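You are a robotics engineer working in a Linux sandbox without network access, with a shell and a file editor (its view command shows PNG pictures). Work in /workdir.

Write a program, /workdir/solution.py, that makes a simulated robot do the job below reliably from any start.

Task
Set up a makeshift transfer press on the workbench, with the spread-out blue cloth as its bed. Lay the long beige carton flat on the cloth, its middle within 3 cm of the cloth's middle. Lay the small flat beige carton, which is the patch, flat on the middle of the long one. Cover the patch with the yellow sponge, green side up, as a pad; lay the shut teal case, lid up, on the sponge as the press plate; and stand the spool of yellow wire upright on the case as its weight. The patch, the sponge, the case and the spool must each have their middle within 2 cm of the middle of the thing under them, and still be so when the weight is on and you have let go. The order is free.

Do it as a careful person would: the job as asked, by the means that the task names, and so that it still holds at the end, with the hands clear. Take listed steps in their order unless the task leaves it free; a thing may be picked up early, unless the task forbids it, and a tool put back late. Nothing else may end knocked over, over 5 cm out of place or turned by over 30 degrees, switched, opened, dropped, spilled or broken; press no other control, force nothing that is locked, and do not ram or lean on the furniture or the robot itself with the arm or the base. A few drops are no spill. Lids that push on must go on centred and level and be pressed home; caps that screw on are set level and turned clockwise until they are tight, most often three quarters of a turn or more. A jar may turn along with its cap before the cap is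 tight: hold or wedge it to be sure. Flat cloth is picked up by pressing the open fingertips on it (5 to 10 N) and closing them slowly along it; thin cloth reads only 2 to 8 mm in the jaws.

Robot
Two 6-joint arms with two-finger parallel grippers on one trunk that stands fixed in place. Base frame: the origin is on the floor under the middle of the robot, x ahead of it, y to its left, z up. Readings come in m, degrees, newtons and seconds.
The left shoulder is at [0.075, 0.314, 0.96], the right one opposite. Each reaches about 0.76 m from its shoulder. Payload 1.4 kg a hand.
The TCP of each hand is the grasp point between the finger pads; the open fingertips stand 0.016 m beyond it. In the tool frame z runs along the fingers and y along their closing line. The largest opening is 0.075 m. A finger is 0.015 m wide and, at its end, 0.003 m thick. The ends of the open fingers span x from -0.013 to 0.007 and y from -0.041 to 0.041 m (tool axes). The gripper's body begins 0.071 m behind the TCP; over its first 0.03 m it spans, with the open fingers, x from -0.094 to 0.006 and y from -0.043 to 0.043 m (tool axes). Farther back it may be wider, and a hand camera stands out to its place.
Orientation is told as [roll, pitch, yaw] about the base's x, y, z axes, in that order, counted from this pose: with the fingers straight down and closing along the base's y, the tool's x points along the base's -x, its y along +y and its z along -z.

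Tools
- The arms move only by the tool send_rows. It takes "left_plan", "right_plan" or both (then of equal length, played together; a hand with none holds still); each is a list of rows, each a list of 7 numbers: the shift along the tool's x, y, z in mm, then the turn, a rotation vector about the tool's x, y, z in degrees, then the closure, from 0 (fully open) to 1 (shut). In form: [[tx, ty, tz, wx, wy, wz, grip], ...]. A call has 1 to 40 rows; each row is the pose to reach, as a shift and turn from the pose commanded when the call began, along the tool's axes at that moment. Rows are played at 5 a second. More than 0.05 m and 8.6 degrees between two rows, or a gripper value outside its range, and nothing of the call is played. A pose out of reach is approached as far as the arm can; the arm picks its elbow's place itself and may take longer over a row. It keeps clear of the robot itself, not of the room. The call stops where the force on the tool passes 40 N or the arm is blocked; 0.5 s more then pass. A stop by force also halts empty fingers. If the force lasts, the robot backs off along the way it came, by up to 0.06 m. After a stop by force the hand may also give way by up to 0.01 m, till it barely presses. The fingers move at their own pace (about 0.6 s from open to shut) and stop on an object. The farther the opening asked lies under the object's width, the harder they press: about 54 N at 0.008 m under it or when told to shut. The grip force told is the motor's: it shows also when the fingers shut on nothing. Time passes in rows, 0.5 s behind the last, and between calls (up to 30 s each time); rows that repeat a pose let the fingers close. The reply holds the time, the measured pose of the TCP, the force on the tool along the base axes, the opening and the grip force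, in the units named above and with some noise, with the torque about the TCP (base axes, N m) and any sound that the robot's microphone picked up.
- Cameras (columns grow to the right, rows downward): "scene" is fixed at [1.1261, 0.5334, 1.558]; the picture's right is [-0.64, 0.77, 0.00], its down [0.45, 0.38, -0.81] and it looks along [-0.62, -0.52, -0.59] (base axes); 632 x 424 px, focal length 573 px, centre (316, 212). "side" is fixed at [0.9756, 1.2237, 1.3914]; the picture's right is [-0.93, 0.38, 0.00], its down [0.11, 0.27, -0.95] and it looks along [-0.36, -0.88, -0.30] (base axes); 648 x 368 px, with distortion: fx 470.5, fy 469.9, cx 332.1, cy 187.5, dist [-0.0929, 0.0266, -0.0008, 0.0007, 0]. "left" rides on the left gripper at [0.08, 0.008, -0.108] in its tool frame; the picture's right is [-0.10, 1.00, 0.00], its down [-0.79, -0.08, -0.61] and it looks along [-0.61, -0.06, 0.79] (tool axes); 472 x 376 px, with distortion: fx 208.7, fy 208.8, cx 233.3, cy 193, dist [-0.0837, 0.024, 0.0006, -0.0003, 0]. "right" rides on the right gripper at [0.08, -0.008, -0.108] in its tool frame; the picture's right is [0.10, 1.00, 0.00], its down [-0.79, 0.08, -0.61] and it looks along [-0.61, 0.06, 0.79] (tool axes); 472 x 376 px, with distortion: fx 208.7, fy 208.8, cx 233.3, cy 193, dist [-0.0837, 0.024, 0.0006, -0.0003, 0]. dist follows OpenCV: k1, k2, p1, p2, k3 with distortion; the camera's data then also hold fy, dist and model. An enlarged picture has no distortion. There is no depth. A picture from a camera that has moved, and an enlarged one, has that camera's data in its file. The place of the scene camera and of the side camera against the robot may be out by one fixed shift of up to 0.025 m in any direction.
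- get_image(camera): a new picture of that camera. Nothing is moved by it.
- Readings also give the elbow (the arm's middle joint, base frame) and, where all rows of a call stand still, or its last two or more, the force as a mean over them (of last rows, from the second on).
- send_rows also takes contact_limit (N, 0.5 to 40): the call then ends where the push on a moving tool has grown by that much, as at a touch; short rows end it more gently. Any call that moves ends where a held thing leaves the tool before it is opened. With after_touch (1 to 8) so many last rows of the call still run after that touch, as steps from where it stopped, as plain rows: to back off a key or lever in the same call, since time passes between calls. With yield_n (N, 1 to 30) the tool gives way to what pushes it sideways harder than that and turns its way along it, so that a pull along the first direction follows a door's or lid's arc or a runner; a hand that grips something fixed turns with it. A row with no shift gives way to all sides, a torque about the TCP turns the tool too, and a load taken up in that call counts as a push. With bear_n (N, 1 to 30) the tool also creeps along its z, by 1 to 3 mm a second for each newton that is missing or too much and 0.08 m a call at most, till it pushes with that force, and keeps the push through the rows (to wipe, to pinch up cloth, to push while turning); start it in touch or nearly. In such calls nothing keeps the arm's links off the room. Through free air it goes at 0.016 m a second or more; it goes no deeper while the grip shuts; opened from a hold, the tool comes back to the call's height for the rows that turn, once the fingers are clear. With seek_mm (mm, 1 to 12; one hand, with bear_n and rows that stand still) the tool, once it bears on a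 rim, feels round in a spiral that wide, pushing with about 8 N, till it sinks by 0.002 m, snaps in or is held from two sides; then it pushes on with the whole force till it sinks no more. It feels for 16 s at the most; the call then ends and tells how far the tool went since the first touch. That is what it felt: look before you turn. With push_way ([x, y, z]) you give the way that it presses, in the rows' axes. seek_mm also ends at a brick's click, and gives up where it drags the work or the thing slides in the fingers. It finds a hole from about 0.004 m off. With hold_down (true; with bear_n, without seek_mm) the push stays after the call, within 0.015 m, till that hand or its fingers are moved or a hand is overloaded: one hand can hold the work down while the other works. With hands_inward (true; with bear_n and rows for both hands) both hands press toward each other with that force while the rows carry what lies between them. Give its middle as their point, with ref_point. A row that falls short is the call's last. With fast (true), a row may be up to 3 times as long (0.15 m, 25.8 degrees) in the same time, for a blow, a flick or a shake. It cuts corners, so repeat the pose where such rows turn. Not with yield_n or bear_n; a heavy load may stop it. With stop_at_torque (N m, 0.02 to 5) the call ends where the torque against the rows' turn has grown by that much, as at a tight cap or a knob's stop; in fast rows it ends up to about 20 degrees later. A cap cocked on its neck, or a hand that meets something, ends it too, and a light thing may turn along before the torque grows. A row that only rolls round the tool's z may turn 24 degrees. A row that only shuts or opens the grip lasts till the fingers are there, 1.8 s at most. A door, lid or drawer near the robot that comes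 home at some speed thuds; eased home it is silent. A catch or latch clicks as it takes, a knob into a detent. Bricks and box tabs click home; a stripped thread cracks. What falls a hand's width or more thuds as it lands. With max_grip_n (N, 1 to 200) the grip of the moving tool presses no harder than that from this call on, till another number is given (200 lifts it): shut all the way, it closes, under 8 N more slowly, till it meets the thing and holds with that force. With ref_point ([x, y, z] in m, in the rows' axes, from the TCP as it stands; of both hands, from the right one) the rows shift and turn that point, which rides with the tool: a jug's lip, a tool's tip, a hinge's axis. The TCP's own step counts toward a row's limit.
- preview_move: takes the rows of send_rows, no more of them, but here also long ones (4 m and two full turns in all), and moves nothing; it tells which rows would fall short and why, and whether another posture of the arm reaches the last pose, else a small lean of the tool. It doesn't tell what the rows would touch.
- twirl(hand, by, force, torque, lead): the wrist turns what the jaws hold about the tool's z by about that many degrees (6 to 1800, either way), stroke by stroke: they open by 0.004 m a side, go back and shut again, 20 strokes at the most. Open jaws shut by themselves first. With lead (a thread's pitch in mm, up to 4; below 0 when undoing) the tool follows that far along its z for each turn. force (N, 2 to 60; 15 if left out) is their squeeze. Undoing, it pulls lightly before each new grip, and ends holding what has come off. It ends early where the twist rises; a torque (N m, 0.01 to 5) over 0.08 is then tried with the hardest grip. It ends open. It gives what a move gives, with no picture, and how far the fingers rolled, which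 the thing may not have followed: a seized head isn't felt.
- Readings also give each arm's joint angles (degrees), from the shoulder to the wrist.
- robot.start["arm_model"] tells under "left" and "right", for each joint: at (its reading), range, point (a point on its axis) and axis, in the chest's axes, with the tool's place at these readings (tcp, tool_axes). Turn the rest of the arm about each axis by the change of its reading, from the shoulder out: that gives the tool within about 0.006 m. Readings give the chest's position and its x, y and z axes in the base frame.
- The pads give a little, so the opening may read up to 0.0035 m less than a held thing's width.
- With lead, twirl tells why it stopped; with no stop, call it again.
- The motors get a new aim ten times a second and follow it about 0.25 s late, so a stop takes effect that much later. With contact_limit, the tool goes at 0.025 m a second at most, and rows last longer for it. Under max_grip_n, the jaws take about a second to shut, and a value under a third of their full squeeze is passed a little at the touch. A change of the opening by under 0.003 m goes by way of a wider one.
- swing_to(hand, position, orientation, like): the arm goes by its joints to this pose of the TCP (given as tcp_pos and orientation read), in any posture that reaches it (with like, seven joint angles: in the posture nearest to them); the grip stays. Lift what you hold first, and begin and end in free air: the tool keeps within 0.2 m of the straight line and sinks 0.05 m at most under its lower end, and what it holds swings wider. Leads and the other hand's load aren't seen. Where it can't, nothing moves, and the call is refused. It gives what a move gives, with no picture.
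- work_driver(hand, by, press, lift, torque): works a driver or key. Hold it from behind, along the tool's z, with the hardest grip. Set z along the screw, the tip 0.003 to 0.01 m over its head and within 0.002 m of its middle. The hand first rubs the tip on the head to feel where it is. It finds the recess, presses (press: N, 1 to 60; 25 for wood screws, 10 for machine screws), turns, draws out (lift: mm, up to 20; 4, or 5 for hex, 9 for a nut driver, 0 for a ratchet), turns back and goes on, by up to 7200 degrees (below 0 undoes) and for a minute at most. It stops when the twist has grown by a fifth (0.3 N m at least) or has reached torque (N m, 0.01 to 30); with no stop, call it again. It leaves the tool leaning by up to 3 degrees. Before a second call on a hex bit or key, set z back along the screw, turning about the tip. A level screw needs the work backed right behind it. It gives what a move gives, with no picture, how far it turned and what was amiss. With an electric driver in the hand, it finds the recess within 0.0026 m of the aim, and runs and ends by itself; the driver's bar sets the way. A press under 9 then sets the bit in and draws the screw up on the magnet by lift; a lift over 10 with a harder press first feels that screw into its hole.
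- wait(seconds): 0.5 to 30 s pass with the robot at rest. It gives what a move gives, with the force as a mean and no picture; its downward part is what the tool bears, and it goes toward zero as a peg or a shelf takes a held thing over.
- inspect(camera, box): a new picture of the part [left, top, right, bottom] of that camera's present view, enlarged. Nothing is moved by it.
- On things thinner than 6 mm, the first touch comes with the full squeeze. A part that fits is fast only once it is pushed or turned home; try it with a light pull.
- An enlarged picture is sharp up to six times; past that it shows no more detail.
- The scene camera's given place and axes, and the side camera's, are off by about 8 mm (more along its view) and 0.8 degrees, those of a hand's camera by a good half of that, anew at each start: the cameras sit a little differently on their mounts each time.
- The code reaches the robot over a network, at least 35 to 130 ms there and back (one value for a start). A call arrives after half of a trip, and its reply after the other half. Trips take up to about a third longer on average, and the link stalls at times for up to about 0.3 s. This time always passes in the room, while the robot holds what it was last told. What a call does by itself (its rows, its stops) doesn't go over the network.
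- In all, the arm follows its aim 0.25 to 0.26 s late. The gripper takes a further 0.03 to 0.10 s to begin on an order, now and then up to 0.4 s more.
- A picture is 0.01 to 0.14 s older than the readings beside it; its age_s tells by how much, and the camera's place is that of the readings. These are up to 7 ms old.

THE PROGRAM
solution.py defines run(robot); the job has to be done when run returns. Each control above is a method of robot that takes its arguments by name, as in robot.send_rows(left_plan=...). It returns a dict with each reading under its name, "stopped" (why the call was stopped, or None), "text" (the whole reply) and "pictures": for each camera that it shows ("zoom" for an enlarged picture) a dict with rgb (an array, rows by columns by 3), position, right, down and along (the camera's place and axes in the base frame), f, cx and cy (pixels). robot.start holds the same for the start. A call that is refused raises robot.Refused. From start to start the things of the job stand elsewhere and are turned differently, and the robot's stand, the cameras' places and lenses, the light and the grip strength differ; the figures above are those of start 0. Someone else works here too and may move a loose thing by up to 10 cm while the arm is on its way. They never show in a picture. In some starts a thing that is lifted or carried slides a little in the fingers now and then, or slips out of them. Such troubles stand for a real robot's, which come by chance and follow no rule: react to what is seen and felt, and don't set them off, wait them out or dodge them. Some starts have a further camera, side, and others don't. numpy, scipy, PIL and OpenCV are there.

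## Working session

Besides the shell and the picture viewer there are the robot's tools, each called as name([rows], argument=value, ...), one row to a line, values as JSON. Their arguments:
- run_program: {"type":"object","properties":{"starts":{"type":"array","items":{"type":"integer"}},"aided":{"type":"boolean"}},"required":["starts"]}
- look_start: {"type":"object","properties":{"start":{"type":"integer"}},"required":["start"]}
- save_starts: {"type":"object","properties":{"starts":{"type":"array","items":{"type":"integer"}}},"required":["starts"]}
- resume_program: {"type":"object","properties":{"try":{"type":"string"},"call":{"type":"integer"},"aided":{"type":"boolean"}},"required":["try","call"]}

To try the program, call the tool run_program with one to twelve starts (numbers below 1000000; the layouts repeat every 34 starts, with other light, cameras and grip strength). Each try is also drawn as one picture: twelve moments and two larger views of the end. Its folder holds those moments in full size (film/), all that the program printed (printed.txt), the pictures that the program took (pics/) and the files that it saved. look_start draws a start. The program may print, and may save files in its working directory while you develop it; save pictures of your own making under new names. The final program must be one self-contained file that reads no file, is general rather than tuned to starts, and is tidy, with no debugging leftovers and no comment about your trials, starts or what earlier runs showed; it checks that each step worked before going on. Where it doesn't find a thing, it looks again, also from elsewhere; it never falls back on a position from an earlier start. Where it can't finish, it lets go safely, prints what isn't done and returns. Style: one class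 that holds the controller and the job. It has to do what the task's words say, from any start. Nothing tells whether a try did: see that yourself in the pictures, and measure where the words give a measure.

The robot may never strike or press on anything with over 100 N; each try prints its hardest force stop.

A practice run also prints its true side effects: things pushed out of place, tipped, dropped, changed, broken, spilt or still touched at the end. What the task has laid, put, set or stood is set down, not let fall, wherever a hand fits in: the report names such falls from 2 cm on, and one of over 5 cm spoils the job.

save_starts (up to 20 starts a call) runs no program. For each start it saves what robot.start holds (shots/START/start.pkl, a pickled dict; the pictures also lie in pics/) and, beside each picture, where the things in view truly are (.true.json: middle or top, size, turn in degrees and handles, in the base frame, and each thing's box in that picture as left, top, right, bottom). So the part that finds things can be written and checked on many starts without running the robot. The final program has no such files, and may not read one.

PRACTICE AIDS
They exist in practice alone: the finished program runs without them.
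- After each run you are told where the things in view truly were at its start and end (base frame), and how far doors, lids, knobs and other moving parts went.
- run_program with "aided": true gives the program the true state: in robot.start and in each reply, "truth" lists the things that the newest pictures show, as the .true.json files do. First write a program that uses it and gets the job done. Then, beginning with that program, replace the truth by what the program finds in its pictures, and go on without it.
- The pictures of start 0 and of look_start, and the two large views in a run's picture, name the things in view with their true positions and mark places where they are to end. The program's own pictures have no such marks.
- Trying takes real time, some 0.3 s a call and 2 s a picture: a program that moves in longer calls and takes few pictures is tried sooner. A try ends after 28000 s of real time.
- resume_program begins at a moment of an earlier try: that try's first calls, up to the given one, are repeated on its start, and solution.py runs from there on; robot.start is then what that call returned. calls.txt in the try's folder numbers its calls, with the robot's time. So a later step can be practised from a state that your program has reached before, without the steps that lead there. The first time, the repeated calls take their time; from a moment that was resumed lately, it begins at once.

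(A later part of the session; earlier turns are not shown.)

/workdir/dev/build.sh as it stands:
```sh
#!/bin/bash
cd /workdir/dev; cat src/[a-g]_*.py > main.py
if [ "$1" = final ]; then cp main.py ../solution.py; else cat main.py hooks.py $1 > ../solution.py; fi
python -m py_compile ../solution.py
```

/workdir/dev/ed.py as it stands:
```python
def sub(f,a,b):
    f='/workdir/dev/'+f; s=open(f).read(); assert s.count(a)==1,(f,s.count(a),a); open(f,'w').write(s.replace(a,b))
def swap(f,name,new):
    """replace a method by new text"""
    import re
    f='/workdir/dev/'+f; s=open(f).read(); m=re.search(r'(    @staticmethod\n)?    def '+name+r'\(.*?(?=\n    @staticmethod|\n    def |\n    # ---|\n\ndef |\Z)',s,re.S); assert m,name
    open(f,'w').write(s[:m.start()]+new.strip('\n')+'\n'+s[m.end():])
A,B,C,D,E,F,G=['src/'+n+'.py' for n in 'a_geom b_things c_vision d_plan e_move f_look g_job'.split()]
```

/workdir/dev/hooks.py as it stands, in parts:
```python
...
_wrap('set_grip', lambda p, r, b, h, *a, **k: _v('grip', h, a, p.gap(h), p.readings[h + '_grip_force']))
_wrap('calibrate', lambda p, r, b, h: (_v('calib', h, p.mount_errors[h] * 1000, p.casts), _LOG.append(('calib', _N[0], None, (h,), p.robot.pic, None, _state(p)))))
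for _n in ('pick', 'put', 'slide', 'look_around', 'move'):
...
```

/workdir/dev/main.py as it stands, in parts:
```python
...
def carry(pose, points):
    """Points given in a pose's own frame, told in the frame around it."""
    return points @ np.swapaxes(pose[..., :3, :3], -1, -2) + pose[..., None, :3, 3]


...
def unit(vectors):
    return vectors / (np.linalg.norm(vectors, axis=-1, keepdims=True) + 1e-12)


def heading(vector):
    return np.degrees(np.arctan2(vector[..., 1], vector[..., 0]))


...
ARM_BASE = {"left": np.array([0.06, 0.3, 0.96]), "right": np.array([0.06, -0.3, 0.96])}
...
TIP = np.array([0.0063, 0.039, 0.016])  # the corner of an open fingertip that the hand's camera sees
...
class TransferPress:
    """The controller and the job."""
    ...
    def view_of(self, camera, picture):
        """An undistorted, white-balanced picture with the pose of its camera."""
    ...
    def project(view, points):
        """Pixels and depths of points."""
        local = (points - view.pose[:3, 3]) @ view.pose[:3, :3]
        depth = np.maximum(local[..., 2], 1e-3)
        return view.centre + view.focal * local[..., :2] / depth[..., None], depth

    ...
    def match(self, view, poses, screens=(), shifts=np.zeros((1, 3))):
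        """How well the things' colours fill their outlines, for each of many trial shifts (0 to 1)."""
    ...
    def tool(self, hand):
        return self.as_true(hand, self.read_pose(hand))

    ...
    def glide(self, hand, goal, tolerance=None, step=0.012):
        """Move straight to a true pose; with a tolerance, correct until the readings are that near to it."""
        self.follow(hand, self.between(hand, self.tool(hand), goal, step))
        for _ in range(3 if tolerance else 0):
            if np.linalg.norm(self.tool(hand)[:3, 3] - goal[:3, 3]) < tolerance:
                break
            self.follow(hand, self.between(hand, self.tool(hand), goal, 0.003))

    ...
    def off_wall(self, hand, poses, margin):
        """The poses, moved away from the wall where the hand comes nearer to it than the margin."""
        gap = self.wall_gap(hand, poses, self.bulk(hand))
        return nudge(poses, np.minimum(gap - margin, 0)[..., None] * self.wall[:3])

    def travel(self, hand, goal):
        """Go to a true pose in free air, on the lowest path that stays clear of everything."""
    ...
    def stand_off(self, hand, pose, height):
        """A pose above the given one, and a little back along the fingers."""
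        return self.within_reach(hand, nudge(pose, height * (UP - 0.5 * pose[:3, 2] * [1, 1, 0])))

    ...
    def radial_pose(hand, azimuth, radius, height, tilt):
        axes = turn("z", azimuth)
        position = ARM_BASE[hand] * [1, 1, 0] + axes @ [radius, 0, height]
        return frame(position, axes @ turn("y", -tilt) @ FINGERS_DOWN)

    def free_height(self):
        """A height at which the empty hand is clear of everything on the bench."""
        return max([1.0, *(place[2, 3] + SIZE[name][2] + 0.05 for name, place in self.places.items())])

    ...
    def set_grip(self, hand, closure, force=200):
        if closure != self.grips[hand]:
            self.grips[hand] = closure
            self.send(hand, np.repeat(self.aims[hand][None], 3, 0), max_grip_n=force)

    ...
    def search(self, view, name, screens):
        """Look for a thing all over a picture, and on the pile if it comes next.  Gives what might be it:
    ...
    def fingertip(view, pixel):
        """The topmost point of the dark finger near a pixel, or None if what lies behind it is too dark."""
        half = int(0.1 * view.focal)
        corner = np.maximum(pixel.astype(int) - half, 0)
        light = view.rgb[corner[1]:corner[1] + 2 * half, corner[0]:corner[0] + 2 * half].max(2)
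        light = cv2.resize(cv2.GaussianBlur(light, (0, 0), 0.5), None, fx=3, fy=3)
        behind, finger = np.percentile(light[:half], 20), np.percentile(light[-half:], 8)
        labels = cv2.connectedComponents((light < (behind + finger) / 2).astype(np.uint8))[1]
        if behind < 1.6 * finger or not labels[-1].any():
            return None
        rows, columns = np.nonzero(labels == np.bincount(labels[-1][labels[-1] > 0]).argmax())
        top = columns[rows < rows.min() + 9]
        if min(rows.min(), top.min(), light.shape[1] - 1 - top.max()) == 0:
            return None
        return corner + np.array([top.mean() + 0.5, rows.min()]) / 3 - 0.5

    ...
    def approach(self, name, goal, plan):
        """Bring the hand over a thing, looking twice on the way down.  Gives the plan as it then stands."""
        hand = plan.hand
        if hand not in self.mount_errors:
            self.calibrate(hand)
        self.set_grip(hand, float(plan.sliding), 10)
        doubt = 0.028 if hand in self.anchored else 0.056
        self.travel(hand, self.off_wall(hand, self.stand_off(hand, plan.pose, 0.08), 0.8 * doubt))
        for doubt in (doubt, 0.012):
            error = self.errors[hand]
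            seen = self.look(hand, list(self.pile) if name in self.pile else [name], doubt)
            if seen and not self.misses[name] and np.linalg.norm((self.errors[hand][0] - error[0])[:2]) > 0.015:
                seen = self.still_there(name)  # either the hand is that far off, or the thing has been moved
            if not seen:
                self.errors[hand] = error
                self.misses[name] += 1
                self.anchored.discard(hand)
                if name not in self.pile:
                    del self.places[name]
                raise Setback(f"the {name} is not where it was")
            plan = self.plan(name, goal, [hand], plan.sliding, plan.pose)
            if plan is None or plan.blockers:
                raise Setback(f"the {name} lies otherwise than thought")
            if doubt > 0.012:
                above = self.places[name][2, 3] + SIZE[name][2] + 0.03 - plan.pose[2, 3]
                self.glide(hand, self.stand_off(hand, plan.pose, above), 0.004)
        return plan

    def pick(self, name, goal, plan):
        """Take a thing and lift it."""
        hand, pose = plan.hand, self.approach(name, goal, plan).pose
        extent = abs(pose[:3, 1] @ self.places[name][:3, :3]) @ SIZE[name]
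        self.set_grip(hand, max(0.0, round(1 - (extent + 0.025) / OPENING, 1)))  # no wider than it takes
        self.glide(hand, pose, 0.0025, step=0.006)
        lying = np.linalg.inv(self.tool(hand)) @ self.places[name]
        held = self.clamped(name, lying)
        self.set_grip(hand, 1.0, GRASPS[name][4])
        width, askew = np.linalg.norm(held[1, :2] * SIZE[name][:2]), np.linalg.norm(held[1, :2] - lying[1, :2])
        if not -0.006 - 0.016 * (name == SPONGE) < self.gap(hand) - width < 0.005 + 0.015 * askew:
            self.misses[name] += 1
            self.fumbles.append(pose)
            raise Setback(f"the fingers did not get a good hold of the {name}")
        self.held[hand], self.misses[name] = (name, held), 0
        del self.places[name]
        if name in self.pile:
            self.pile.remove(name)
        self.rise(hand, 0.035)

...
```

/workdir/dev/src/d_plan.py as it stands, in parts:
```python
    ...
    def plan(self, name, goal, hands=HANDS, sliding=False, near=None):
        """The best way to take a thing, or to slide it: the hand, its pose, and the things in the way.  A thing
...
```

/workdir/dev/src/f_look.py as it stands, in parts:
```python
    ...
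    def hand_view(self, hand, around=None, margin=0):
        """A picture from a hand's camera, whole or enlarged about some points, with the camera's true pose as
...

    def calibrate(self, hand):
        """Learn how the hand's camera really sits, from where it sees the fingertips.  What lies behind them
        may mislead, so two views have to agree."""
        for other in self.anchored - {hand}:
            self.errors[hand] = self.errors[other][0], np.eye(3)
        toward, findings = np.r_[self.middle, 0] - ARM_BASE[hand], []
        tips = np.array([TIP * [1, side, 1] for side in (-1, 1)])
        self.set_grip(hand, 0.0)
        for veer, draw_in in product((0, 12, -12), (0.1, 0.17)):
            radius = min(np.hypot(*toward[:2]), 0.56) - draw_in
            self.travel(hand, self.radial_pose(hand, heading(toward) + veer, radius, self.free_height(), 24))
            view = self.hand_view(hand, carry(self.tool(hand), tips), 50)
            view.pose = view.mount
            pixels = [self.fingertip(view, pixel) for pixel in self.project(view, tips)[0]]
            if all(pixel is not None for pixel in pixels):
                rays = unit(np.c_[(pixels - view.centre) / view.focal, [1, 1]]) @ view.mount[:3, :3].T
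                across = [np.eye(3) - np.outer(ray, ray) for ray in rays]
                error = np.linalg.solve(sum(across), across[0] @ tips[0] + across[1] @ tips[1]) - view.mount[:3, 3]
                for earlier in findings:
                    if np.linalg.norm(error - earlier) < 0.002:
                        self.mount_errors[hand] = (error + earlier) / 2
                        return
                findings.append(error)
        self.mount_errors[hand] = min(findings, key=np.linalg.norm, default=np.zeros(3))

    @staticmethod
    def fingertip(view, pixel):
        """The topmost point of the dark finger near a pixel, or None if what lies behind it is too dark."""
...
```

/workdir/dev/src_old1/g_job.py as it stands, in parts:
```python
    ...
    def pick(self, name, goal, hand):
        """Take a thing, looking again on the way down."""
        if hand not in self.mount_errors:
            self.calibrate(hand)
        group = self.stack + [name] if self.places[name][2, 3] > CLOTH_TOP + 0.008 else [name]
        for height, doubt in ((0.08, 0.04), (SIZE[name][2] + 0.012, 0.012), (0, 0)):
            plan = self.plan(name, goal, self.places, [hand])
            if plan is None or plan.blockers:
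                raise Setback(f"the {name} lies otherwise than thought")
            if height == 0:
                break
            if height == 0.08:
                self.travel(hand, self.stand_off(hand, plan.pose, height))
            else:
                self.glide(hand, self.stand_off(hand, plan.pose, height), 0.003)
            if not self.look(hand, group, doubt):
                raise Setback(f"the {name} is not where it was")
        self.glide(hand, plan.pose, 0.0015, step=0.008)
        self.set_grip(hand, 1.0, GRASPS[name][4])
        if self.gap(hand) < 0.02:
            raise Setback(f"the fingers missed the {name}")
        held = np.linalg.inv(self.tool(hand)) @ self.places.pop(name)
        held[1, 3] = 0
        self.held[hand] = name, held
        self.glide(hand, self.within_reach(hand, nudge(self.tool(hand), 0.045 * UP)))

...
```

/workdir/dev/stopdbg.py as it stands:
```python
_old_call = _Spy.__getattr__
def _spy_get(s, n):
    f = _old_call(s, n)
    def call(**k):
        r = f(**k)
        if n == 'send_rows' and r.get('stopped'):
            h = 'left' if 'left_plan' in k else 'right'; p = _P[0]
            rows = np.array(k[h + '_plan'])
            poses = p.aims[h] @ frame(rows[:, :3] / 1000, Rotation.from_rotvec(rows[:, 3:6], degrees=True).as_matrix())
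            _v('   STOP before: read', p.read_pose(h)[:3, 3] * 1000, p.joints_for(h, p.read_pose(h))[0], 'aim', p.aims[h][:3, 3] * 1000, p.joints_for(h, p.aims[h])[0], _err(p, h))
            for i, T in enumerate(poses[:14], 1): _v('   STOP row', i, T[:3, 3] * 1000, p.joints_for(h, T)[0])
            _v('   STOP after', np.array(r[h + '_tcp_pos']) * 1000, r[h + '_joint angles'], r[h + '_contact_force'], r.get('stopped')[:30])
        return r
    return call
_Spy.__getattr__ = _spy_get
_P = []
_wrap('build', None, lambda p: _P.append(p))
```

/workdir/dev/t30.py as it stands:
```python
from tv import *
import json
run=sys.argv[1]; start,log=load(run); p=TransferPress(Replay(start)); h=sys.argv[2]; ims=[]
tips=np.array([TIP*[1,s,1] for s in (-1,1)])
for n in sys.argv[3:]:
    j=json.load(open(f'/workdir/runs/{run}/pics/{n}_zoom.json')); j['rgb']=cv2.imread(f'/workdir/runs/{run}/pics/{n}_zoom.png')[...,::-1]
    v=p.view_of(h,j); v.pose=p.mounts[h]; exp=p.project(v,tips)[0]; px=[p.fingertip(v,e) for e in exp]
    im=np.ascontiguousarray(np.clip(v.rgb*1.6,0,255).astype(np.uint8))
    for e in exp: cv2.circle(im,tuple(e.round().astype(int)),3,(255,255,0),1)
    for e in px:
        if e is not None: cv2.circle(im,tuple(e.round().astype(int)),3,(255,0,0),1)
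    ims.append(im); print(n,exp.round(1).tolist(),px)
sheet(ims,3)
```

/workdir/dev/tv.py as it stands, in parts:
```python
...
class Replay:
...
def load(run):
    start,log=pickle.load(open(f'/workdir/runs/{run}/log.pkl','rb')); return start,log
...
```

View /workdir/dev/v.png

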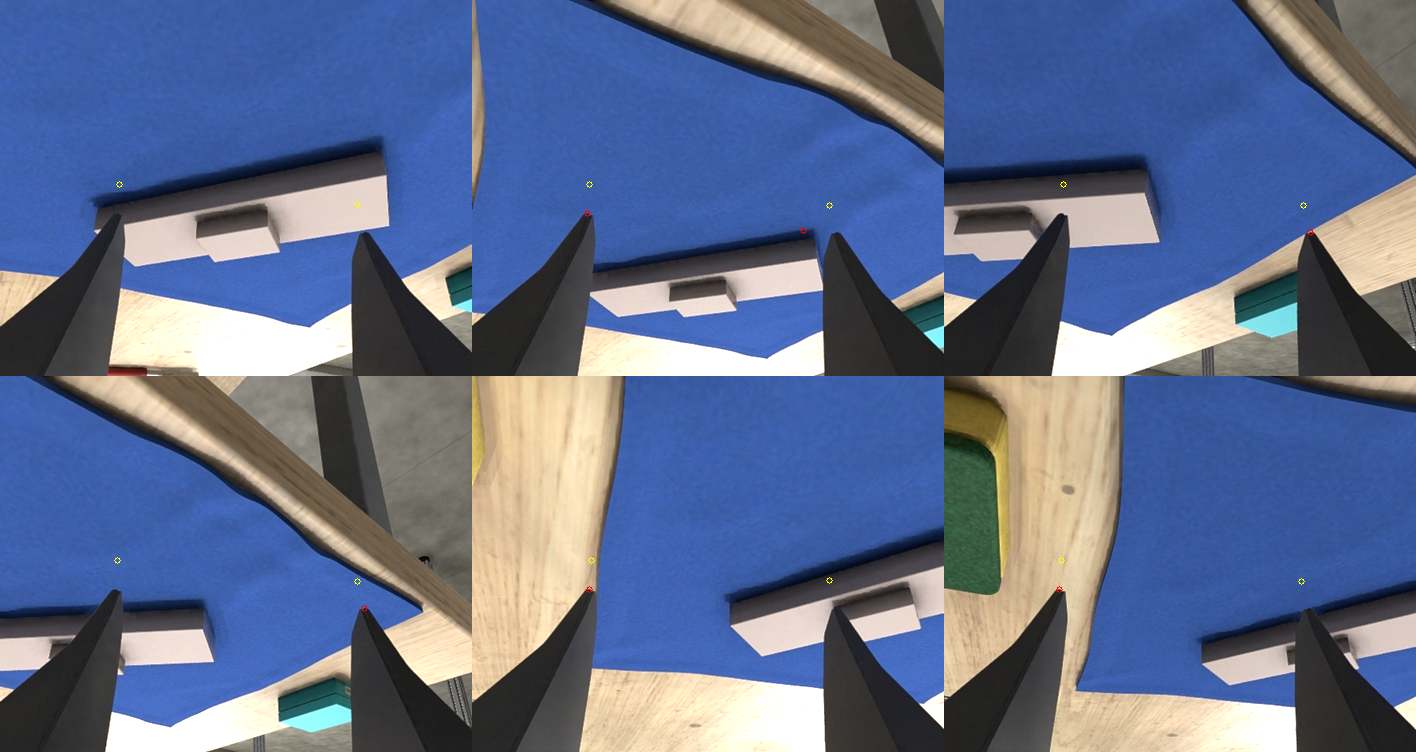

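```bash
cd /workdir/dev; python - <<'E'
from ed import *
swap(F,'calibrate','''    def calibrate(self, hand):
        """Learn how the hand's camera really sits, from where it sees the fingertips.  What lies behind them
        may mislead, so two views have to agree on each."""
        for other in self.anchored - {hand}:
            self.errors[hand] = self.errors[other][0], np.eye(3)
        toward, rays, agreed = np.r_[self.middle, 0] - ARM_BASE[hand], [], {}
        tips = np.array([TIP * [1, side, 1] for side in (-1, 1)])
        self.set_grip(hand, 0.0)
        for veer, draw_in in product((0, 12, -12, 22, -22), (0.1, 0.17)):
            radius = min(np.hypot(*toward[:2]), 0.56) - draw_in
            pose = self.radial_pose(hand, heading(toward) + veer, radius, self.free_height(), 24)
            self.travel(hand, self.off_wall(hand, pose, 0.06))
            view = self.hand_view(hand, carry(self.tool(hand), tips), 50)
            view.pose = view.mount
            for side, expected in enumerate(self.project(view, tips)[0]):
                pixel = self.fingertip(view, expected)
                if pixel is not None:
                    ray = view.mount[:3, :3] @ unit(np.r_[(pixel - view.centre) / view.focal, 1])
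                    agreed |= {side: unit(ray + earlier) for earlier in rays if np.linalg.norm(ray - earlier) < 0.005}
                    rays.append(ray)
            if len(agreed) == 2:
                across = [np.eye(3) - np.outer(agreed[side], agreed[side]) for side in (0, 1)]
                eye = np.linalg.solve(sum(across), across[0] @ tips[0] + across[1] @ tips[1])
                self.mount_errors[hand] = eye - view.mount[:3, 3]
                return
''')
sub(G,'''                self.glide(hand, self.stand_off(hand, plan.pose, above), 0.004)
        return plan
''','''                self.glide(hand, self.stand_off(hand, plan.pose, above), 0.004)
        self.misses[name] = 0
        return plan
''')
sub(G,'''            self.misses[name] += 1
            self.fumbles.append(pose)
''','''            self.fumbles.append(pose)
''')
sub(G,'''        self.held[hand], self.misses[name] = (name, held), 0
''','''        self.held[hand] = name, held
''')
s=open('hooks.py').read().replace("p.mount_errors[h] * 1000, p.casts","p.mount_errors.get(h, np.full(3, np.nan)) * 1000, p.casts"); open('hooks.py','w').write(s)
E
./build.sh stopdbg.py; grep -n 'def fingertip(' -B3 src/f_look.py
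cat > t31.py <<'E'
# calibration statistics over logged runs: views needed, and per-finger agreement, from the saved zoom pictures
from tv import *
import json,re,os
tips=np.array([TIP*[1,s,1] for s in (-1,1)]); need=Counter(); 
for run in sorted(sum((glob.glob('/workdir/runs/'+a+'*') for a in sys.argv[1:]),[])):
    if not os.path.exists(run+'/log.pkl'): continue
    L=open(run+'/verbose.txt').read().split('\n')
    for i,l in enumerate(L):
        if ' calib ' in l:
            k=0
            while ' travel ' in L[i-1-k] and 't24.0' in L[i-1-k]: k+=1
            need[k]+=1
print(sorted(need.items()))
E
python t31.py 044 046 047 052 058
```

```text
297-                return
298-
299-    @staticmethod
300:    def fingertip(view, pixel):
[(2, 62), (3, 21), (4, 11), (5, 3), (6, 21)]
```

```bash
cd /workdir/dev; cat > t31.py <<'E'
from tv import *
import json,re,os
tips=np.array([TIP*[1,s,1] for s in (-1,1)]); need=Counter(); diffs=[]
for run in sorted(sum((glob.glob('/workdir/runs/'+a+'*') for a in sys.argv[1:]),[])):
    if not os.path.exists(run+'/log.pkl'): continue
    L=open(run+'/verbose.txt').read().split('\n'); calls=[l.split() for l in open(run+'/calls.txt')]
    zooms=sorted(glob.glob(run+'/pics/*_zoom.json'),key=lambda f:int(os.path.basename(f).split('_')[0])); insp=[int(c[0]) for c in calls if c[-1]=='inspect']
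    if len(zooms)!=len(insp): continue
    p=TransferPress(Replay(pickle.load(open(run+'/log.pkl','rb'))[0]))
    for i,l in enumerate(L):
        if ' calib ' not in l: continue
        m=re.match(r'\[(\d+)\] calib (\w+) \[(.*?)\]',l); n,h,old=int(m[1]),m[2],np.array(m[3].split(),float); k=0
        while ' travel ' in L[i-1-k] and 't24.0' in L[i-1-k]: k+=1
        rays,agreed,res,seen=[],{},None,''
        for j,f in enumerate(zooms[insp.index(n)-k+1:insp.index(n)+1],1):
            q=json.load(open(f)); q['rgb']=cv2.imread(f[:-4]+'png')[...,::-1]; v=p.view_of(h,q); v.pose=p.mounts[h]
            for side,e in enumerate(p.project(v,tips)[0]):
                px=p.fingertip(v,e); seen+='.' if px is None else 'x'
                if px is not None:
                    ray=v.pose[:3,:3]@unit(np.r_[(px-v.centre)/v.focal,1]); agreed|={side:unit(ray+r) for r in rays if np.linalg.norm(ray-r)<.005}; rays.append(ray)
            seen+=' '
            if len(agreed)==2:
                A=[np.eye(3)-np.outer(agreed[s],agreed[s]) for s in (0,1)]; res=(np.linalg.solve(sum(A),A[0]@tips[0]+A[1]@tips[1])-v.pose[:3,3])*1000; break
        need[j if res is not None else 'none']+=1
        if res is None or np.linalg.norm(res-old)>1.5: print(run[-13:],h,k,seen,old,None if res is None else res.round(1))
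print(need)
E
python t31.py 044 046 047 052 058
```

```text
/046_start305 right 6 .. x. .x .x x.  [0. 0. 0.] [4.6 1.3 9.2]
/046_start309 right 6 .x .x xx .x x.  [ 8.9  1.1 -5.3] [ 3.1 -1.2  4.5]
/047_start319 right 6 .. x. .. .x x. .x  [0. 0. 0.] [12.3 -2.4 -0.3]
058_start2017 right 6 .. xx .x .x x.  [16.2  3.7 -8. ] [ 4.  -1.3 10.4]
Counter({2: 62, 3: 30, 4: 20, 5: 4, 6: 2})
```

```bash
cd /workdir/dev; python - <<'E'
import glob,os,re,subprocess
run='/workdir/runs/047_start319'
n=int(re.search(r'\[(\d+)\] calib right',open(run+'/verbose.txt').read())[1])
insp=[int(c[0]) for c in map(str.split,open(run+'/calls.txt')) if c[-1]=='inspect']
z=sorted(glob.glob(run+'/pics/*_zoom.json')); ids=[os.path.basename(f)[:3] for f in z[insp.index(n)-5:insp.index(n)+1]]
subprocess.run(['python','t30.py','047_start319','right',*ids])
E
```

```text
088 [[120.4, 182.8], [359.2, 203.2]] [None, None]
092 [[118.1, 182.7], [356.9, 203.1]] [array([127.84, 214.5 ]), None]
095 [[118.1, 183.9], [356.9, 204.3]] [None, None]
099 [[118.1, 182.7], [356.9, 203.1]] [None, array([354.18, 234.5 ])]
102 [[118.1, 183.9], [356.9, 204.3]] [array([127.86, 216.17]), None]
106 [[118.1, 182.7], [356.9, 203.1]] [None, array([354.03, 233.5 ])]
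```

View /workdir/dev/v.png

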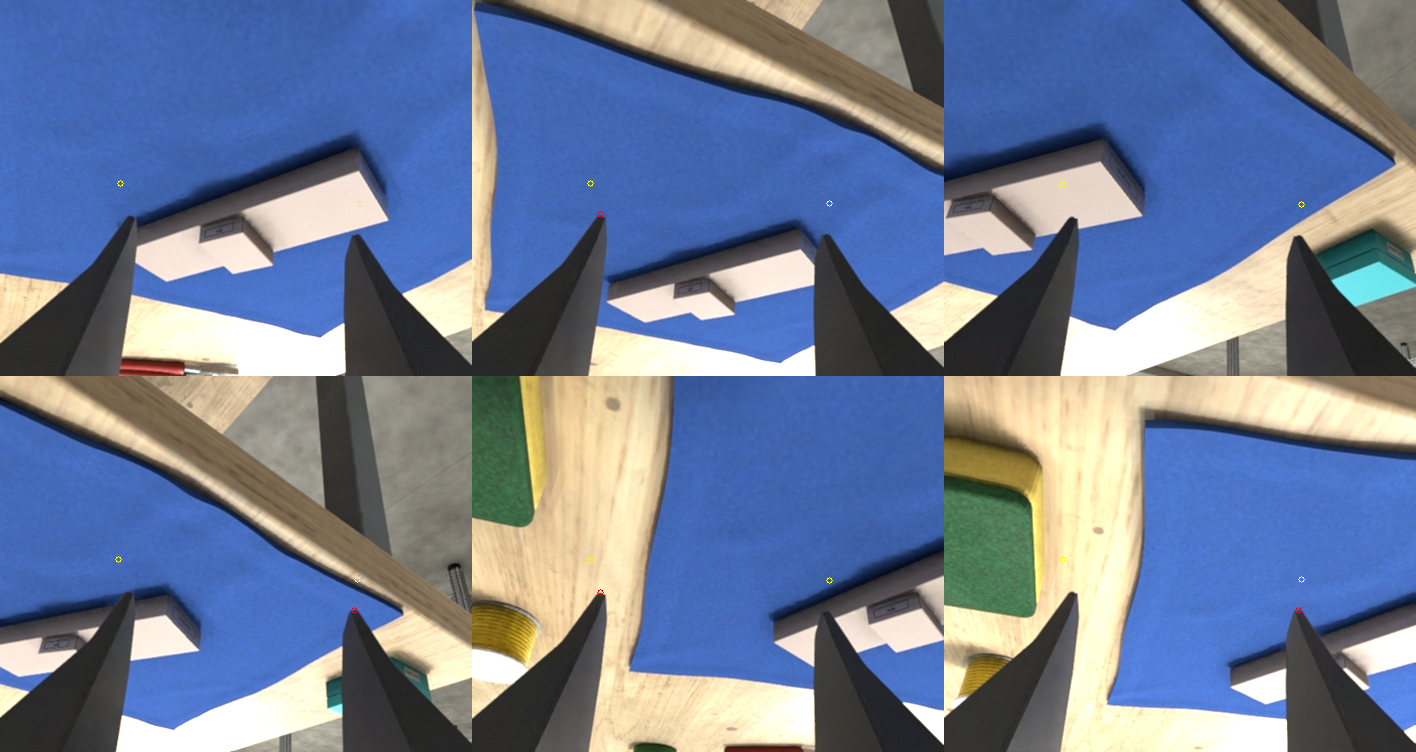

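```bash
cd /workdir/dev; python - <<'E'
from ed import *
sub(F,'''        light = view.rgb[corner[1]:corner[1] + 2 * half, corner[0]:corner[0] + 2 * half].max(2)
''','''        light = view.rgb[corner[1]:corner[1] + 5 * half // 2, corner[0]:corner[0] + 2 * half].max(2)
''')
E
./build.sh stopdbg.py; python t31.py 044 046 047 052 058
```

```text
/046_start305 right 6 .x x. .x .x x.  [0. 0. 0.] [4.6 1.3 9.2]
/046_start309 right 6 .x .x xx .x x.  [ 8.9  1.1 -5.3] [ 3.1 -1.2  4.5]
/047_start319 right 6 .. x. .. .x x. xx  [0. 0. 0.] [12.5 -2.4 -0.1]
/047_start322 right 3 .x xx .x  [ 0.8  6.7 -3.9] None
052_start2006 right 3 .. xx .x  [-2.2  2.7  5.8] None
058_start2017 right 6 .. xx .x xx  [16.2  3.7 -8. ] [ 3.9 -1.3 10.5]
Counter({2: 62, 3: 28, 4: 21, 5: 3, 6: 2, 'none': 2})
```

```bash
cd /workdir/dev; python - <<'E'
from ed import *
sub(F,'corner[1] + 5 * half // 2','corner[1] + 2 * half')
E
./build.sh stopdbg.py; awk 'length>120 {print FILENAME": "FNR": "length}' main.py
```

```text
(no output)
```

run_program(starts=[2017,2023,2024,2025,2026,2027,2028,2029,2030,2031,2032,2033], aided=true)

```text
start 2017: the program ran to its end; ended at 250 s after 163 calls; force stops 0; side effects: none; picture: runs/059_start2017/film.png
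truly, at the start (base frame, m): test leads carton middle [0.668, 0.135, 0.908], turned 90.0 degrees; microfibre cloth middle [0.474, -0.069, 0.903], its own corners [[0.654, -0.224, 0.903], [0.627, 0.099, 0.904], [0.305, 0.079, 0.903], [0.331, -0.243, 0.905]], 100% lying open; bits carton middle [0.536, 0.132, 0.906], turned 45.0 degrees; sponge middle [0.414, -0.314, 0.916]; teal bit case middle [0.453, 0.155, 0.908], turned 90.0 degrees; small yellow wire spool middle [0.75, -0.354, 0.92], turned -23.0 degrees; bit case lid middle [0.453, 0.155, 0.921], turned 90.0 degrees
truly, at the end (base frame, m): test leads carton middle [0.478, -0.068, 0.913], turned 49.0 degrees; microfibre cloth middle [0.474, -0.069, 0.903], its own corners [[0.654, -0.224, 0.903], [0.627, 0.099, 0.904], [0.305, 0.079, 0.903], [0.331, -0.243, 0.905]], 100% lying open; bits carton middle [0.478, -0.067, 0.927], turned 48.0 degrees; sponge middle [0.478, -0.065, 0.948]; teal bit case middle [0.478, -0.066, 0.972], turned 48.0 degrees; small yellow wire spool middle [0.478, -0.064, 1.01], turned 12.0 degrees; bit case lid middle [0.478, -0.066, 0.985], turned 48.0 degrees
truly, parts that move: right steel bench drawer slides from 0 (shut) to 415 (open) mm: 0 at the start, 0 to 0 on the way, 0 at the end
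The press is set up.

start 2023: the program ran to its end; ended at 282 s after 185 calls; force stops 0; side effects: none; picture: runs/059_start2023/film.png
truly, at the start (base frame, m): test leads carton middle [0.705, 0.19, 0.908], turned 90.0 degrees; microfibre cloth middle [0.574, -0.069, 0.903], its own corners [[0.754, -0.224, 0.903], [0.727, 0.099, 0.904], [0.405, 0.079, 0.903], [0.431, -0.243, 0.905]], 100% lying open; bits carton middle [0.551, 0.149, 0.906], turned -137.0 degrees; sponge middle [0.611, -0.372, 0.916]; teal bit case middle [0.478, 0.155, 0.908], turned 90.0 degrees; small yellow wire spool middle [0.737, -0.387, 0.92], turned 163.0 degrees; bit case lid middle [0.478, 0.155, 0.921], turned 90.0 degrees
truly, at the end (base frame, m): test leads carton middle [0.566, -0.057, 0.913], turned 59.0 degrees; microfibre cloth middle [0.574, -0.069, 0.903], its own corners [[0.754, -0.224, 0.903], [0.727, 0.099, 0.904], [0.405, 0.079, 0.903], [0.431, -0.243, 0.905]], 100% lying open; bits carton middle [0.565, -0.059, 0.927], turned -123.0 degrees; sponge middle [0.566, -0.056, 0.948]; teal bit case middle [0.567, -0.061, 0.972], turned 57.0 degrees; small yellow wire spool middle [0.565, -0.058, 1.01], turned -161.0 degrees; bit case lid middle [0.567, -0.061, 0.985], turned 57.0 degrees
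truly, parts that move: right steel bench drawer slides from 0 (shut) to 415 (open) mm: 0 at the start, 0 to 0 on the way, 0 at the end
The press is set up.

start 2024: the program ran to its end; ended at 336 s after 195 calls; force stops 0; side effects: none; picture: runs/059_start2024/film.png
truly, at the start (base frame, m): test leads carton middle [0.818, 0.137, 0.908], turned 90.0 degrees; microfibre cloth middle [0.524, -0.119, 0.903], its own corners [[0.704, -0.274, 0.903], [0.677, 0.049, 0.904], [0.355, 0.029, 0.903], [0.381, -0.293, 0.905]], 100% lying open; bits carton middle [0.596, 0.093, 0.906], turned -142.0 degrees; sponge middle [0.579, -0.439, 0.916]; teal bit case middle [0.485, 0.105, 0.908], turned 90.0 degrees; small yellow wire spool middle [0.711, -0.432, 0.92], turned 88.0 degrees; bit case lid middle [0.485, 0.105, 0.921], turned 90.0 degrees
truly, at the end (base frame, m): test leads carton middle [0.528, -0.115, 0.913], turned 51.0 degrees; microfibre cloth middle [0.524, -0.119, 0.903], its own corners [[0.704, -0.274, 0.903], [0.677, 0.049, 0.904], [0.355, 0.029, 0.903], [0.381, -0.293, 0.905]], 100% lying open; bits carton middle [0.528, -0.116, 0.927], turned -155.0 degrees; sponge middle [0.528, -0.114, 0.948]; teal bit case middle [0.529, -0.116, 0.972], turned 111.0 degrees; small yellow wire spool middle [0.527, -0.113, 1.01], turned 130.0 degrees; bit case lid middle [0.529, -0.116, 0.985], turned 111.0 degrees
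truly, parts that move: right steel bench drawer slides from 0 (shut) to 415 (open) mm: 0 at the start, 0 to 0 on the way, 0 at the end
The press is set up.

start 2025: the program ran to its end; ended at 371 s after 234 calls; force stops 0; side effects: none; picture: runs/059_start2025/film.png
truly, at the start (base frame, m): test leads carton middle [0.666, 0.141, 0.908], turned 90.0 degrees; microfibre cloth middle [0.474, -0.069, 0.903], its own corners [[0.654, -0.224, 0.903], [0.627, 0.099, 0.904], [0.305, 0.079, 0.903], [0.331, -0.243, 0.905]], 100% lying open; bits carton middle [0.405, 0.188, 0.906], turned -169.0 degrees; sponge middle [0.447, -0.352, 0.916]; teal bit case middle [0.325, 0.155, 0.908], turned 90.0 degrees; small yellow wire spool middle [0.601, -0.306, 0.92], turned 120.0 degrees; bit case lid middle [0.325, 0.155, 0.921], turned 90.0 degrees; insulating tape middle [0.855, -0.161, 0.909], turned 90.0 degrees; pliers middle [0.781, 0.014, 0.908], turned 120.0 degrees
truly, at the end (base frame, m): test leads carton middle [0.481, -0.066, 0.913], turned 46.0 degrees; microfibre cloth middle [0.474, -0.069, 0.903], its own corners [[0.654, -0.224, 0.903], [0.627, 0.099, 0.904], [0.305, 0.079, 0.903], [0.331, -0.243, 0.905]], 100% lying open; bits carton middle [0.482, -0.066, 0.927], turned 137.0 degrees; sponge middle [0.482, -0.064, 0.949]; teal bit case middle [0.482, -0.064, 0.973], turned 50.0 degrees; small yellow wire spool middle [0.544, -0.168, 0.925], turned 177.0 degrees; bit case lid middle [0.482, -0.064, 0.986], turned 50.0 degrees
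truly, parts that move: right steel bench drawer slides from 0 (shut) to 415 (open) mm: 0 at the start, 0 to 0 on the way, 0 at the end
Looking again: the spool slipped out of the fingers
Looking again: the spool slipped out of the fingers
Looking again: the spool slipped out of the fingers
Looking again: the spool slipped out of the fingers
Looking again: the spool slipped out of the fingers
Looking again: the spool slipped out of the fingers
Not done, since time and again the spool slipped out of the fingers. Not in place: spool.

start 2026: the program ran to its end; ended at 375 s after 235 calls; force stops 0; side effects: none; picture: runs/059_start2026/film.png
truly, at the start (base frame, m): test leads carton middle [0.732, 0.137, 0.908], turned 90.0 degrees; microfibre cloth middle [0.574, -0.069, 0.903], its own corners [[0.754, -0.224, 0.903], [0.727, 0.099, 0.904], [0.405, 0.079, 0.903], [0.431, -0.243, 0.905]], 100% lying open; bits carton middle [0.725, 0.192, 0.906], turned -85.0 degrees; sponge middle [0.487, -0.31, 0.916]; teal bit case middle [0.522, 0.155, 0.908], turned 90.0 degrees; small yellow wire spool middle [0.735, -0.413, 0.92], turned 179.0 degrees; bit case lid middle [0.522, 0.155, 0.921], turned 90.0 degrees
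truly, at the end (base frame, m): test leads carton middle [0.582, -0.069, 0.913], turned 65.0 degrees; microfibre cloth middle [0.575, -0.069, 0.903], its own corners [[0.754, -0.223, 0.903], [0.727, 0.099, 0.904], [0.406, 0.079, 0.903], [0.431, -0.243, 0.905]], 100% lying open; bits carton middle [0.582, -0.073, 0.927], turned -115.0 degrees; sponge middle [0.585, -0.07, 0.948]; teal bit case middle [0.585, -0.073, 0.972], turned 56.0 degrees; small yellow wire spool middle [0.585, -0.07, 1.01], turned -147.0 degrees; bit case lid middle [0.585, -0.073, 0.985], turned 56.0 degrees
truly, parts that move: right steel bench drawer slides from 0 (shut) to 415 (open) mm: 0 at the start, 0 to 0 on the way, 0 at the end
Looking again: the long carton slipped out of the fingers
The press is set up.

start 2027: the program ran to its end; ended at 302 s after 187 calls; force stops 0; side effects: none; picture: runs/059_start2027/film.png
truly, at the start (base frame, m): test leads carton middle [0.594, 0.397, 0.908], turned 135.0 degrees; microfibre cloth middle [0.526, 0.004, 0.903], its own corners [[0.762, 0.021, 0.903], [0.515, 0.231, 0.904], [0.301, -0.011, 0.903], [0.547, -0.22, 0.905]], 100% lying open; bits carton middle [0.421, 0.181, 0.906], turned 166.0 degrees; sponge middle [0.684, -0.276, 0.916]; teal bit case middle [0.337, 0.132, 0.908], turned 135.0 degrees; small yellow wire spool middle [0.789, -0.139, 0.92], turned -108.0 degrees; bit case lid middle [0.337, 0.132, 0.921], turned 135.0 degrees; right steel bench drawer middle [0.64, 0.238, 0.778], slid to 0.0 (shut 0.0, open 0.415)
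truly, at the end (base frame, m): test leads carton middle [0.527, 0.005, 0.913], turned 52.0 degrees; microfibre cloth middle [0.526, 0.004, 0.903], its own corners [[0.762, 0.021, 0.903], [0.515, 0.231, 0.904], [0.301, -0.011, 0.903], [0.547, -0.22, 0.905]], 100% lying open; bits carton middle [0.529, 0.005, 0.927], turned 119.0 degrees; sponge middle [0.528, 0.007, 0.949]; teal bit case middle [0.531, 0.003, 0.972], turned 120.0 degrees; small yellow wire spool middle [0.528, 0.006, 1.01], turned -89.0 degrees; bit case lid middle [0.531, 0.003, 0.985], turned 120.0 degrees
truly, parts that move: right steel bench drawer slides from 0 (shut) to 415 (open) mm: 0 at the start, 0 to 0 on the way, 0 at the end; parts scale tare button slides from 0 (shut) to 2 (open) mm: -0 at the start, -0 to -0 on the way, -0 at the end
The press is set up.

start 2028: the program ran to its end; ended at 449 s after 245 calls; force stops 0; side effects: none; picture: runs/059_start2028/film.png
truly, at the start (base frame, m): test leads carton middle [0.794, 0.043, 0.908], turned 90.0 degrees; microfibre cloth middle [0.524, -0.119, 0.903], its own corners [[0.704, -0.274, 0.903], [0.677, 0.049, 0.904], [0.355, 0.029, 0.903], [0.381, -0.293, 0.905]], 100% lying open; bits carton middle [0.622, 0.133, 0.906], turned -28.0 degrees; sponge middle [0.641, -0.458, 0.916]; teal bit case middle [0.526, 0.105, 0.908], turned 90.0 degrees; small yellow wire spool middle [0.715, -0.375, 0.92], turned 84.0 degrees; bit case lid middle [0.526, 0.105, 0.921], turned 90.0 degrees
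truly, at the end (base frame, m): test leads carton middle [0.524, -0.122, 0.913], turned 26.0 degrees; microfibre cloth middle [0.522, -0.12, 0.903], its own corners [[0.704, -0.272, 0.903], [0.671, 0.05, 0.907], [0.352, 0.026, 0.903], [0.382, -0.295, 0.905]], 100% lying open; bits carton middle [0.528, -0.126, 0.927], turned -63.0 degrees; sponge middle [0.53, -0.122, 0.949]; teal bit case middle [0.529, -0.126, 0.972], turned 47.0 degrees; small yellow wire spool middle [0.531, -0.124, 1.01], turned 105.0 degrees; bit case lid middle [0.529, -0.126, 0.985], turned 47.0 degrees
truly, parts that move: right steel bench drawer slides from 0 (shut) to 415 (open) mm: 0 at the start, 0 to 0 on the way, 0 at the end
The press is set up.

start 2029: the program ran to its end; ended at 252 s after 162 calls; force stops 0; side effects: none; picture: runs/059_start2029/film.png
truly, at the start (base frame, m): test leads carton middle [0.708, 0.135, 0.908], turned 90.0 degrees; microfibre cloth middle [0.524, -0.069, 0.903], its own corners [[0.704, -0.224, 0.903], [0.677, 0.099, 0.904], [0.355, 0.079, 0.903], [0.381, -0.243, 0.905]], 100% lying open; bits carton middle [0.556, 0.163, 0.906], turned -31.0 degrees; sponge middle [0.513, -0.35, 0.916]; teal bit case middle [0.478, 0.155, 0.908], turned 90.0 degrees; small yellow wire spool middle [0.635, -0.337, 0.92], turned 89.0 degrees; bit case lid middle [0.478, 0.155, 0.921], turned 90.0 degrees
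truly, at the end (base frame, m): test leads carton middle [0.526, -0.071, 0.913], turned 50.0 degrees; microfibre cloth middle [0.524, -0.069, 0.903], its own corners [[0.704, -0.224, 0.903], [0.677, 0.099, 0.904], [0.355, 0.079, 0.903], [0.381, -0.243, 0.905]], 100% lying open; bits carton middle [0.525, -0.071, 0.927], turned -40.0 degrees; sponge middle [0.526, -0.07, 0.948]; teal bit case middle [0.526, -0.073, 0.972], turned 50.0 degrees; small yellow wire spool middle [0.528, -0.069, 1.01], turned 108.0 degrees; bit case lid middle [0.526, -0.073, 0.985], turned 50.0 degrees
truly, parts that move: right steel bench drawer slides from 0 (shut) to 415 (open) mm: 0 at the start, 0 to 0 on the way, 0 at the end
The press is set up.

start 2030: the program ran to its end; ended at 272 s after 172 calls; force stops 0; side effects: none; picture: runs/059_start2030/film.png
truly, at the start (base frame, m): test leads carton middle [0.7, 0.16, 0.908], turned 90.0 degrees; microfibre cloth middle [0.474, -0.069, 0.903], its own corners [[0.654, -0.224, 0.903], [0.627, 0.099, 0.904], [0.305, 0.079, 0.903], [0.331, -0.243, 0.905]], 100% lying open; bits carton middle [0.578, 0.175, 0.906], turned 84.0 degrees; sponge middle [0.602, -0.373, 0.916]; teal bit case middle [0.452, 0.155, 0.908], turned 90.0 degrees; small yellow wire spool middle [0.724, -0.291, 0.92], turned 164.0 degrees; bit case lid middle [0.452, 0.155, 0.921], turned 90.0 degrees
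truly, at the end (base frame, m): test leads carton middle [0.477, -0.072, 0.913], turned 48.0 degrees; microfibre cloth middle [0.474, -0.069, 0.903], its own corners [[0.654, -0.224, 0.903], [0.627, 0.099, 0.904], [0.305, 0.079, 0.903], [0.331, -0.243, 0.905]], 100% lying open; bits carton middle [0.477, -0.072, 0.927], turned 48.0 degrees; sponge middle [0.478, -0.07, 0.948]; teal bit case middle [0.478, -0.073, 0.972], turned 49.0 degrees; small yellow wire spool middle [0.48, -0.07, 1.01], turned -164.0 degrees; bit case lid middle [0.478, -0.073, 0.985], turned 49.0 degrees
truly, parts that move: right steel bench drawer slides from 0 (shut) to 415 (open) mm: 0 at the start, 0 to 0 on the way, 0 at the end
Looking again: the patch is not where it was
The press is set up.

start 2031: the program ran to its end; ended at 255 s after 154 calls; force stops 0; side effects: none; picture: runs/059_start2031/film.png
truly, at the start (base frame, m): test leads carton middle [0.656, 0.169, 0.908], turned 90.0 degrees; microfibre cloth middle [0.474, -0.069, 0.903], its own corners [[0.654, -0.224, 0.903], [0.627, 0.099, 0.904], [0.305, 0.079, 0.903], [0.331, -0.243, 0.905]], 100% lying open; bits carton middle [0.489, 0.167, 0.906], turned -11.0 degrees; sponge middle [0.462, -0.352, 0.916]; teal bit case middle [0.399, 0.155, 0.908], turned 90.0 degrees; small yellow wire spool middle [0.633, -0.36, 0.92], turned -45.0 degrees; bit case lid middle [0.399, 0.155, 0.921], turned 90.0 degrees
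truly, at the end (base frame, m): test leads carton middle [0.477, -0.073, 0.913], turned 47.0 degrees; microfibre cloth middle [0.474, -0.069, 0.903], its own corners [[0.654, -0.224, 0.903], [0.627, 0.099, 0.904], [0.305, 0.079, 0.903], [0.331, -0.243, 0.905]], 100% lying open; bits carton middle [0.476, -0.073, 0.927], turned -43.0 degrees; sponge middle [0.476, -0.07, 0.948]; teal bit case middle [0.476, -0.072, 0.972], turned 47.0 degrees; small yellow wire spool middle [0.48, -0.069, 1.01], turned -8.0 degrees; bit case lid middle [0.476, -0.072, 0.985], turned 47.0 degrees
truly, parts that move: right steel bench drawer slides from 0 (shut) to 415 (open) mm: 0 at the start, 0 to 0 on the way, 0 at the end
The press is set up.

start 2032: the program ran to its end; ended at 334 s after 194 calls; force stops 0; side effects: none; picture: runs/059_start2032/film.png
truly, at the start (base frame, m): test leads carton middle [0.743, 0.038, 0.908], turned 90.0 degrees; microfibre cloth middle [0.474, -0.169, 0.903], its own corners [[0.654, -0.324, 0.903], [0.627, -0.001, 0.904], [0.305, -0.021, 0.903], [0.331, -0.343, 0.905]], 100% lying open; bits carton middle [0.629, 0.037, 0.906], turned 179.0 degrees; sponge middle [0.358, -0.431, 0.916]; teal bit case middle [0.45, 0.055, 0.908], turned 90.0 degrees; small yellow wire spool middle [0.691, -0.368, 0.92], turned -149.0 degrees; bit case lid middle [0.45, 0.055, 0.921], turned 90.0 degrees
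truly, at the end (base frame, m): test leads carton middle [0.487, -0.17, 0.913], turned 48.0 degrees; microfibre cloth middle [0.474, -0.169, 0.903], its own corners [[0.654, -0.324, 0.903], [0.627, -0.001, 0.904], [0.305, -0.021, 0.903], [0.331, -0.343, 0.905]], 100% lying open; bits carton middle [0.488, -0.17, 0.927], turned -165.0 degrees; sponge middle [0.492, -0.169, 0.948]; teal bit case middle [0.493, -0.169, 0.972], turned 104.0 degrees; small yellow wire spool middle [0.499, -0.167, 1.01], turned -138.0 degrees; bit case lid middle [0.494, -0.169, 0.985], turned 104.0 degrees
truly, parts that move: right steel bench drawer slides from 0 (shut) to 415 (open) mm: 0 at the start, 0 to 0 on the way, 0 at the end
The press is set up.

start 2033: the program ran to its end; ended at 289 s after 183 calls; force stops 0; side effects: none; picture: runs/059_start2033/film.png
truly, at the start (base frame, m): test leads carton middle [0.71, 0.146, 0.908], turned 90.0 degrees; microfibre cloth middle [0.524, -0.069, 0.903], its own corners [[0.704, -0.224, 0.903], [0.677, 0.099, 0.904], [0.355, 0.079, 0.903], [0.381, -0.243, 0.905]], 100% lying open; bits carton middle [0.539, 0.142, 0.906], turned 2.0 degrees; sponge middle [0.464, -0.389, 0.916]; teal bit case middle [0.467, 0.155, 0.908], turned 90.0 degrees; small yellow wire spool middle [0.652, -0.348, 0.92], turned 60.0 degrees; bit case lid middle [0.467, 0.155, 0.921], turned 90.0 degrees
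truly, at the end (base frame, m): test leads carton middle [0.527, -0.068, 0.913], turned 58.0 degrees; microfibre cloth middle [0.524, -0.069, 0.903], its own corners [[0.704, -0.224, 0.903], [0.677, 0.099, 0.904], [0.355, 0.079, 0.903], [0.381, -0.243, 0.905]], 100% lying open; bits carton middle [0.53, -0.069, 0.927], turned -36.0 degrees; sponge middle [0.535, -0.066, 0.948]; teal bit case middle [0.534, -0.073, 0.972], turned 54.0 degrees; small yellow wire spool middle [0.534, -0.067, 1.01], turned 90.0 degrees; bit case lid middle [0.534, -0.073, 0.985], turned 54.0 degrees
truly, parts that move: right steel bench drawer slides from 0 (shut) to 415 (open) mm: 0 at the start, 0 to 0 on the way, 0 at the end
The press is set up.
```

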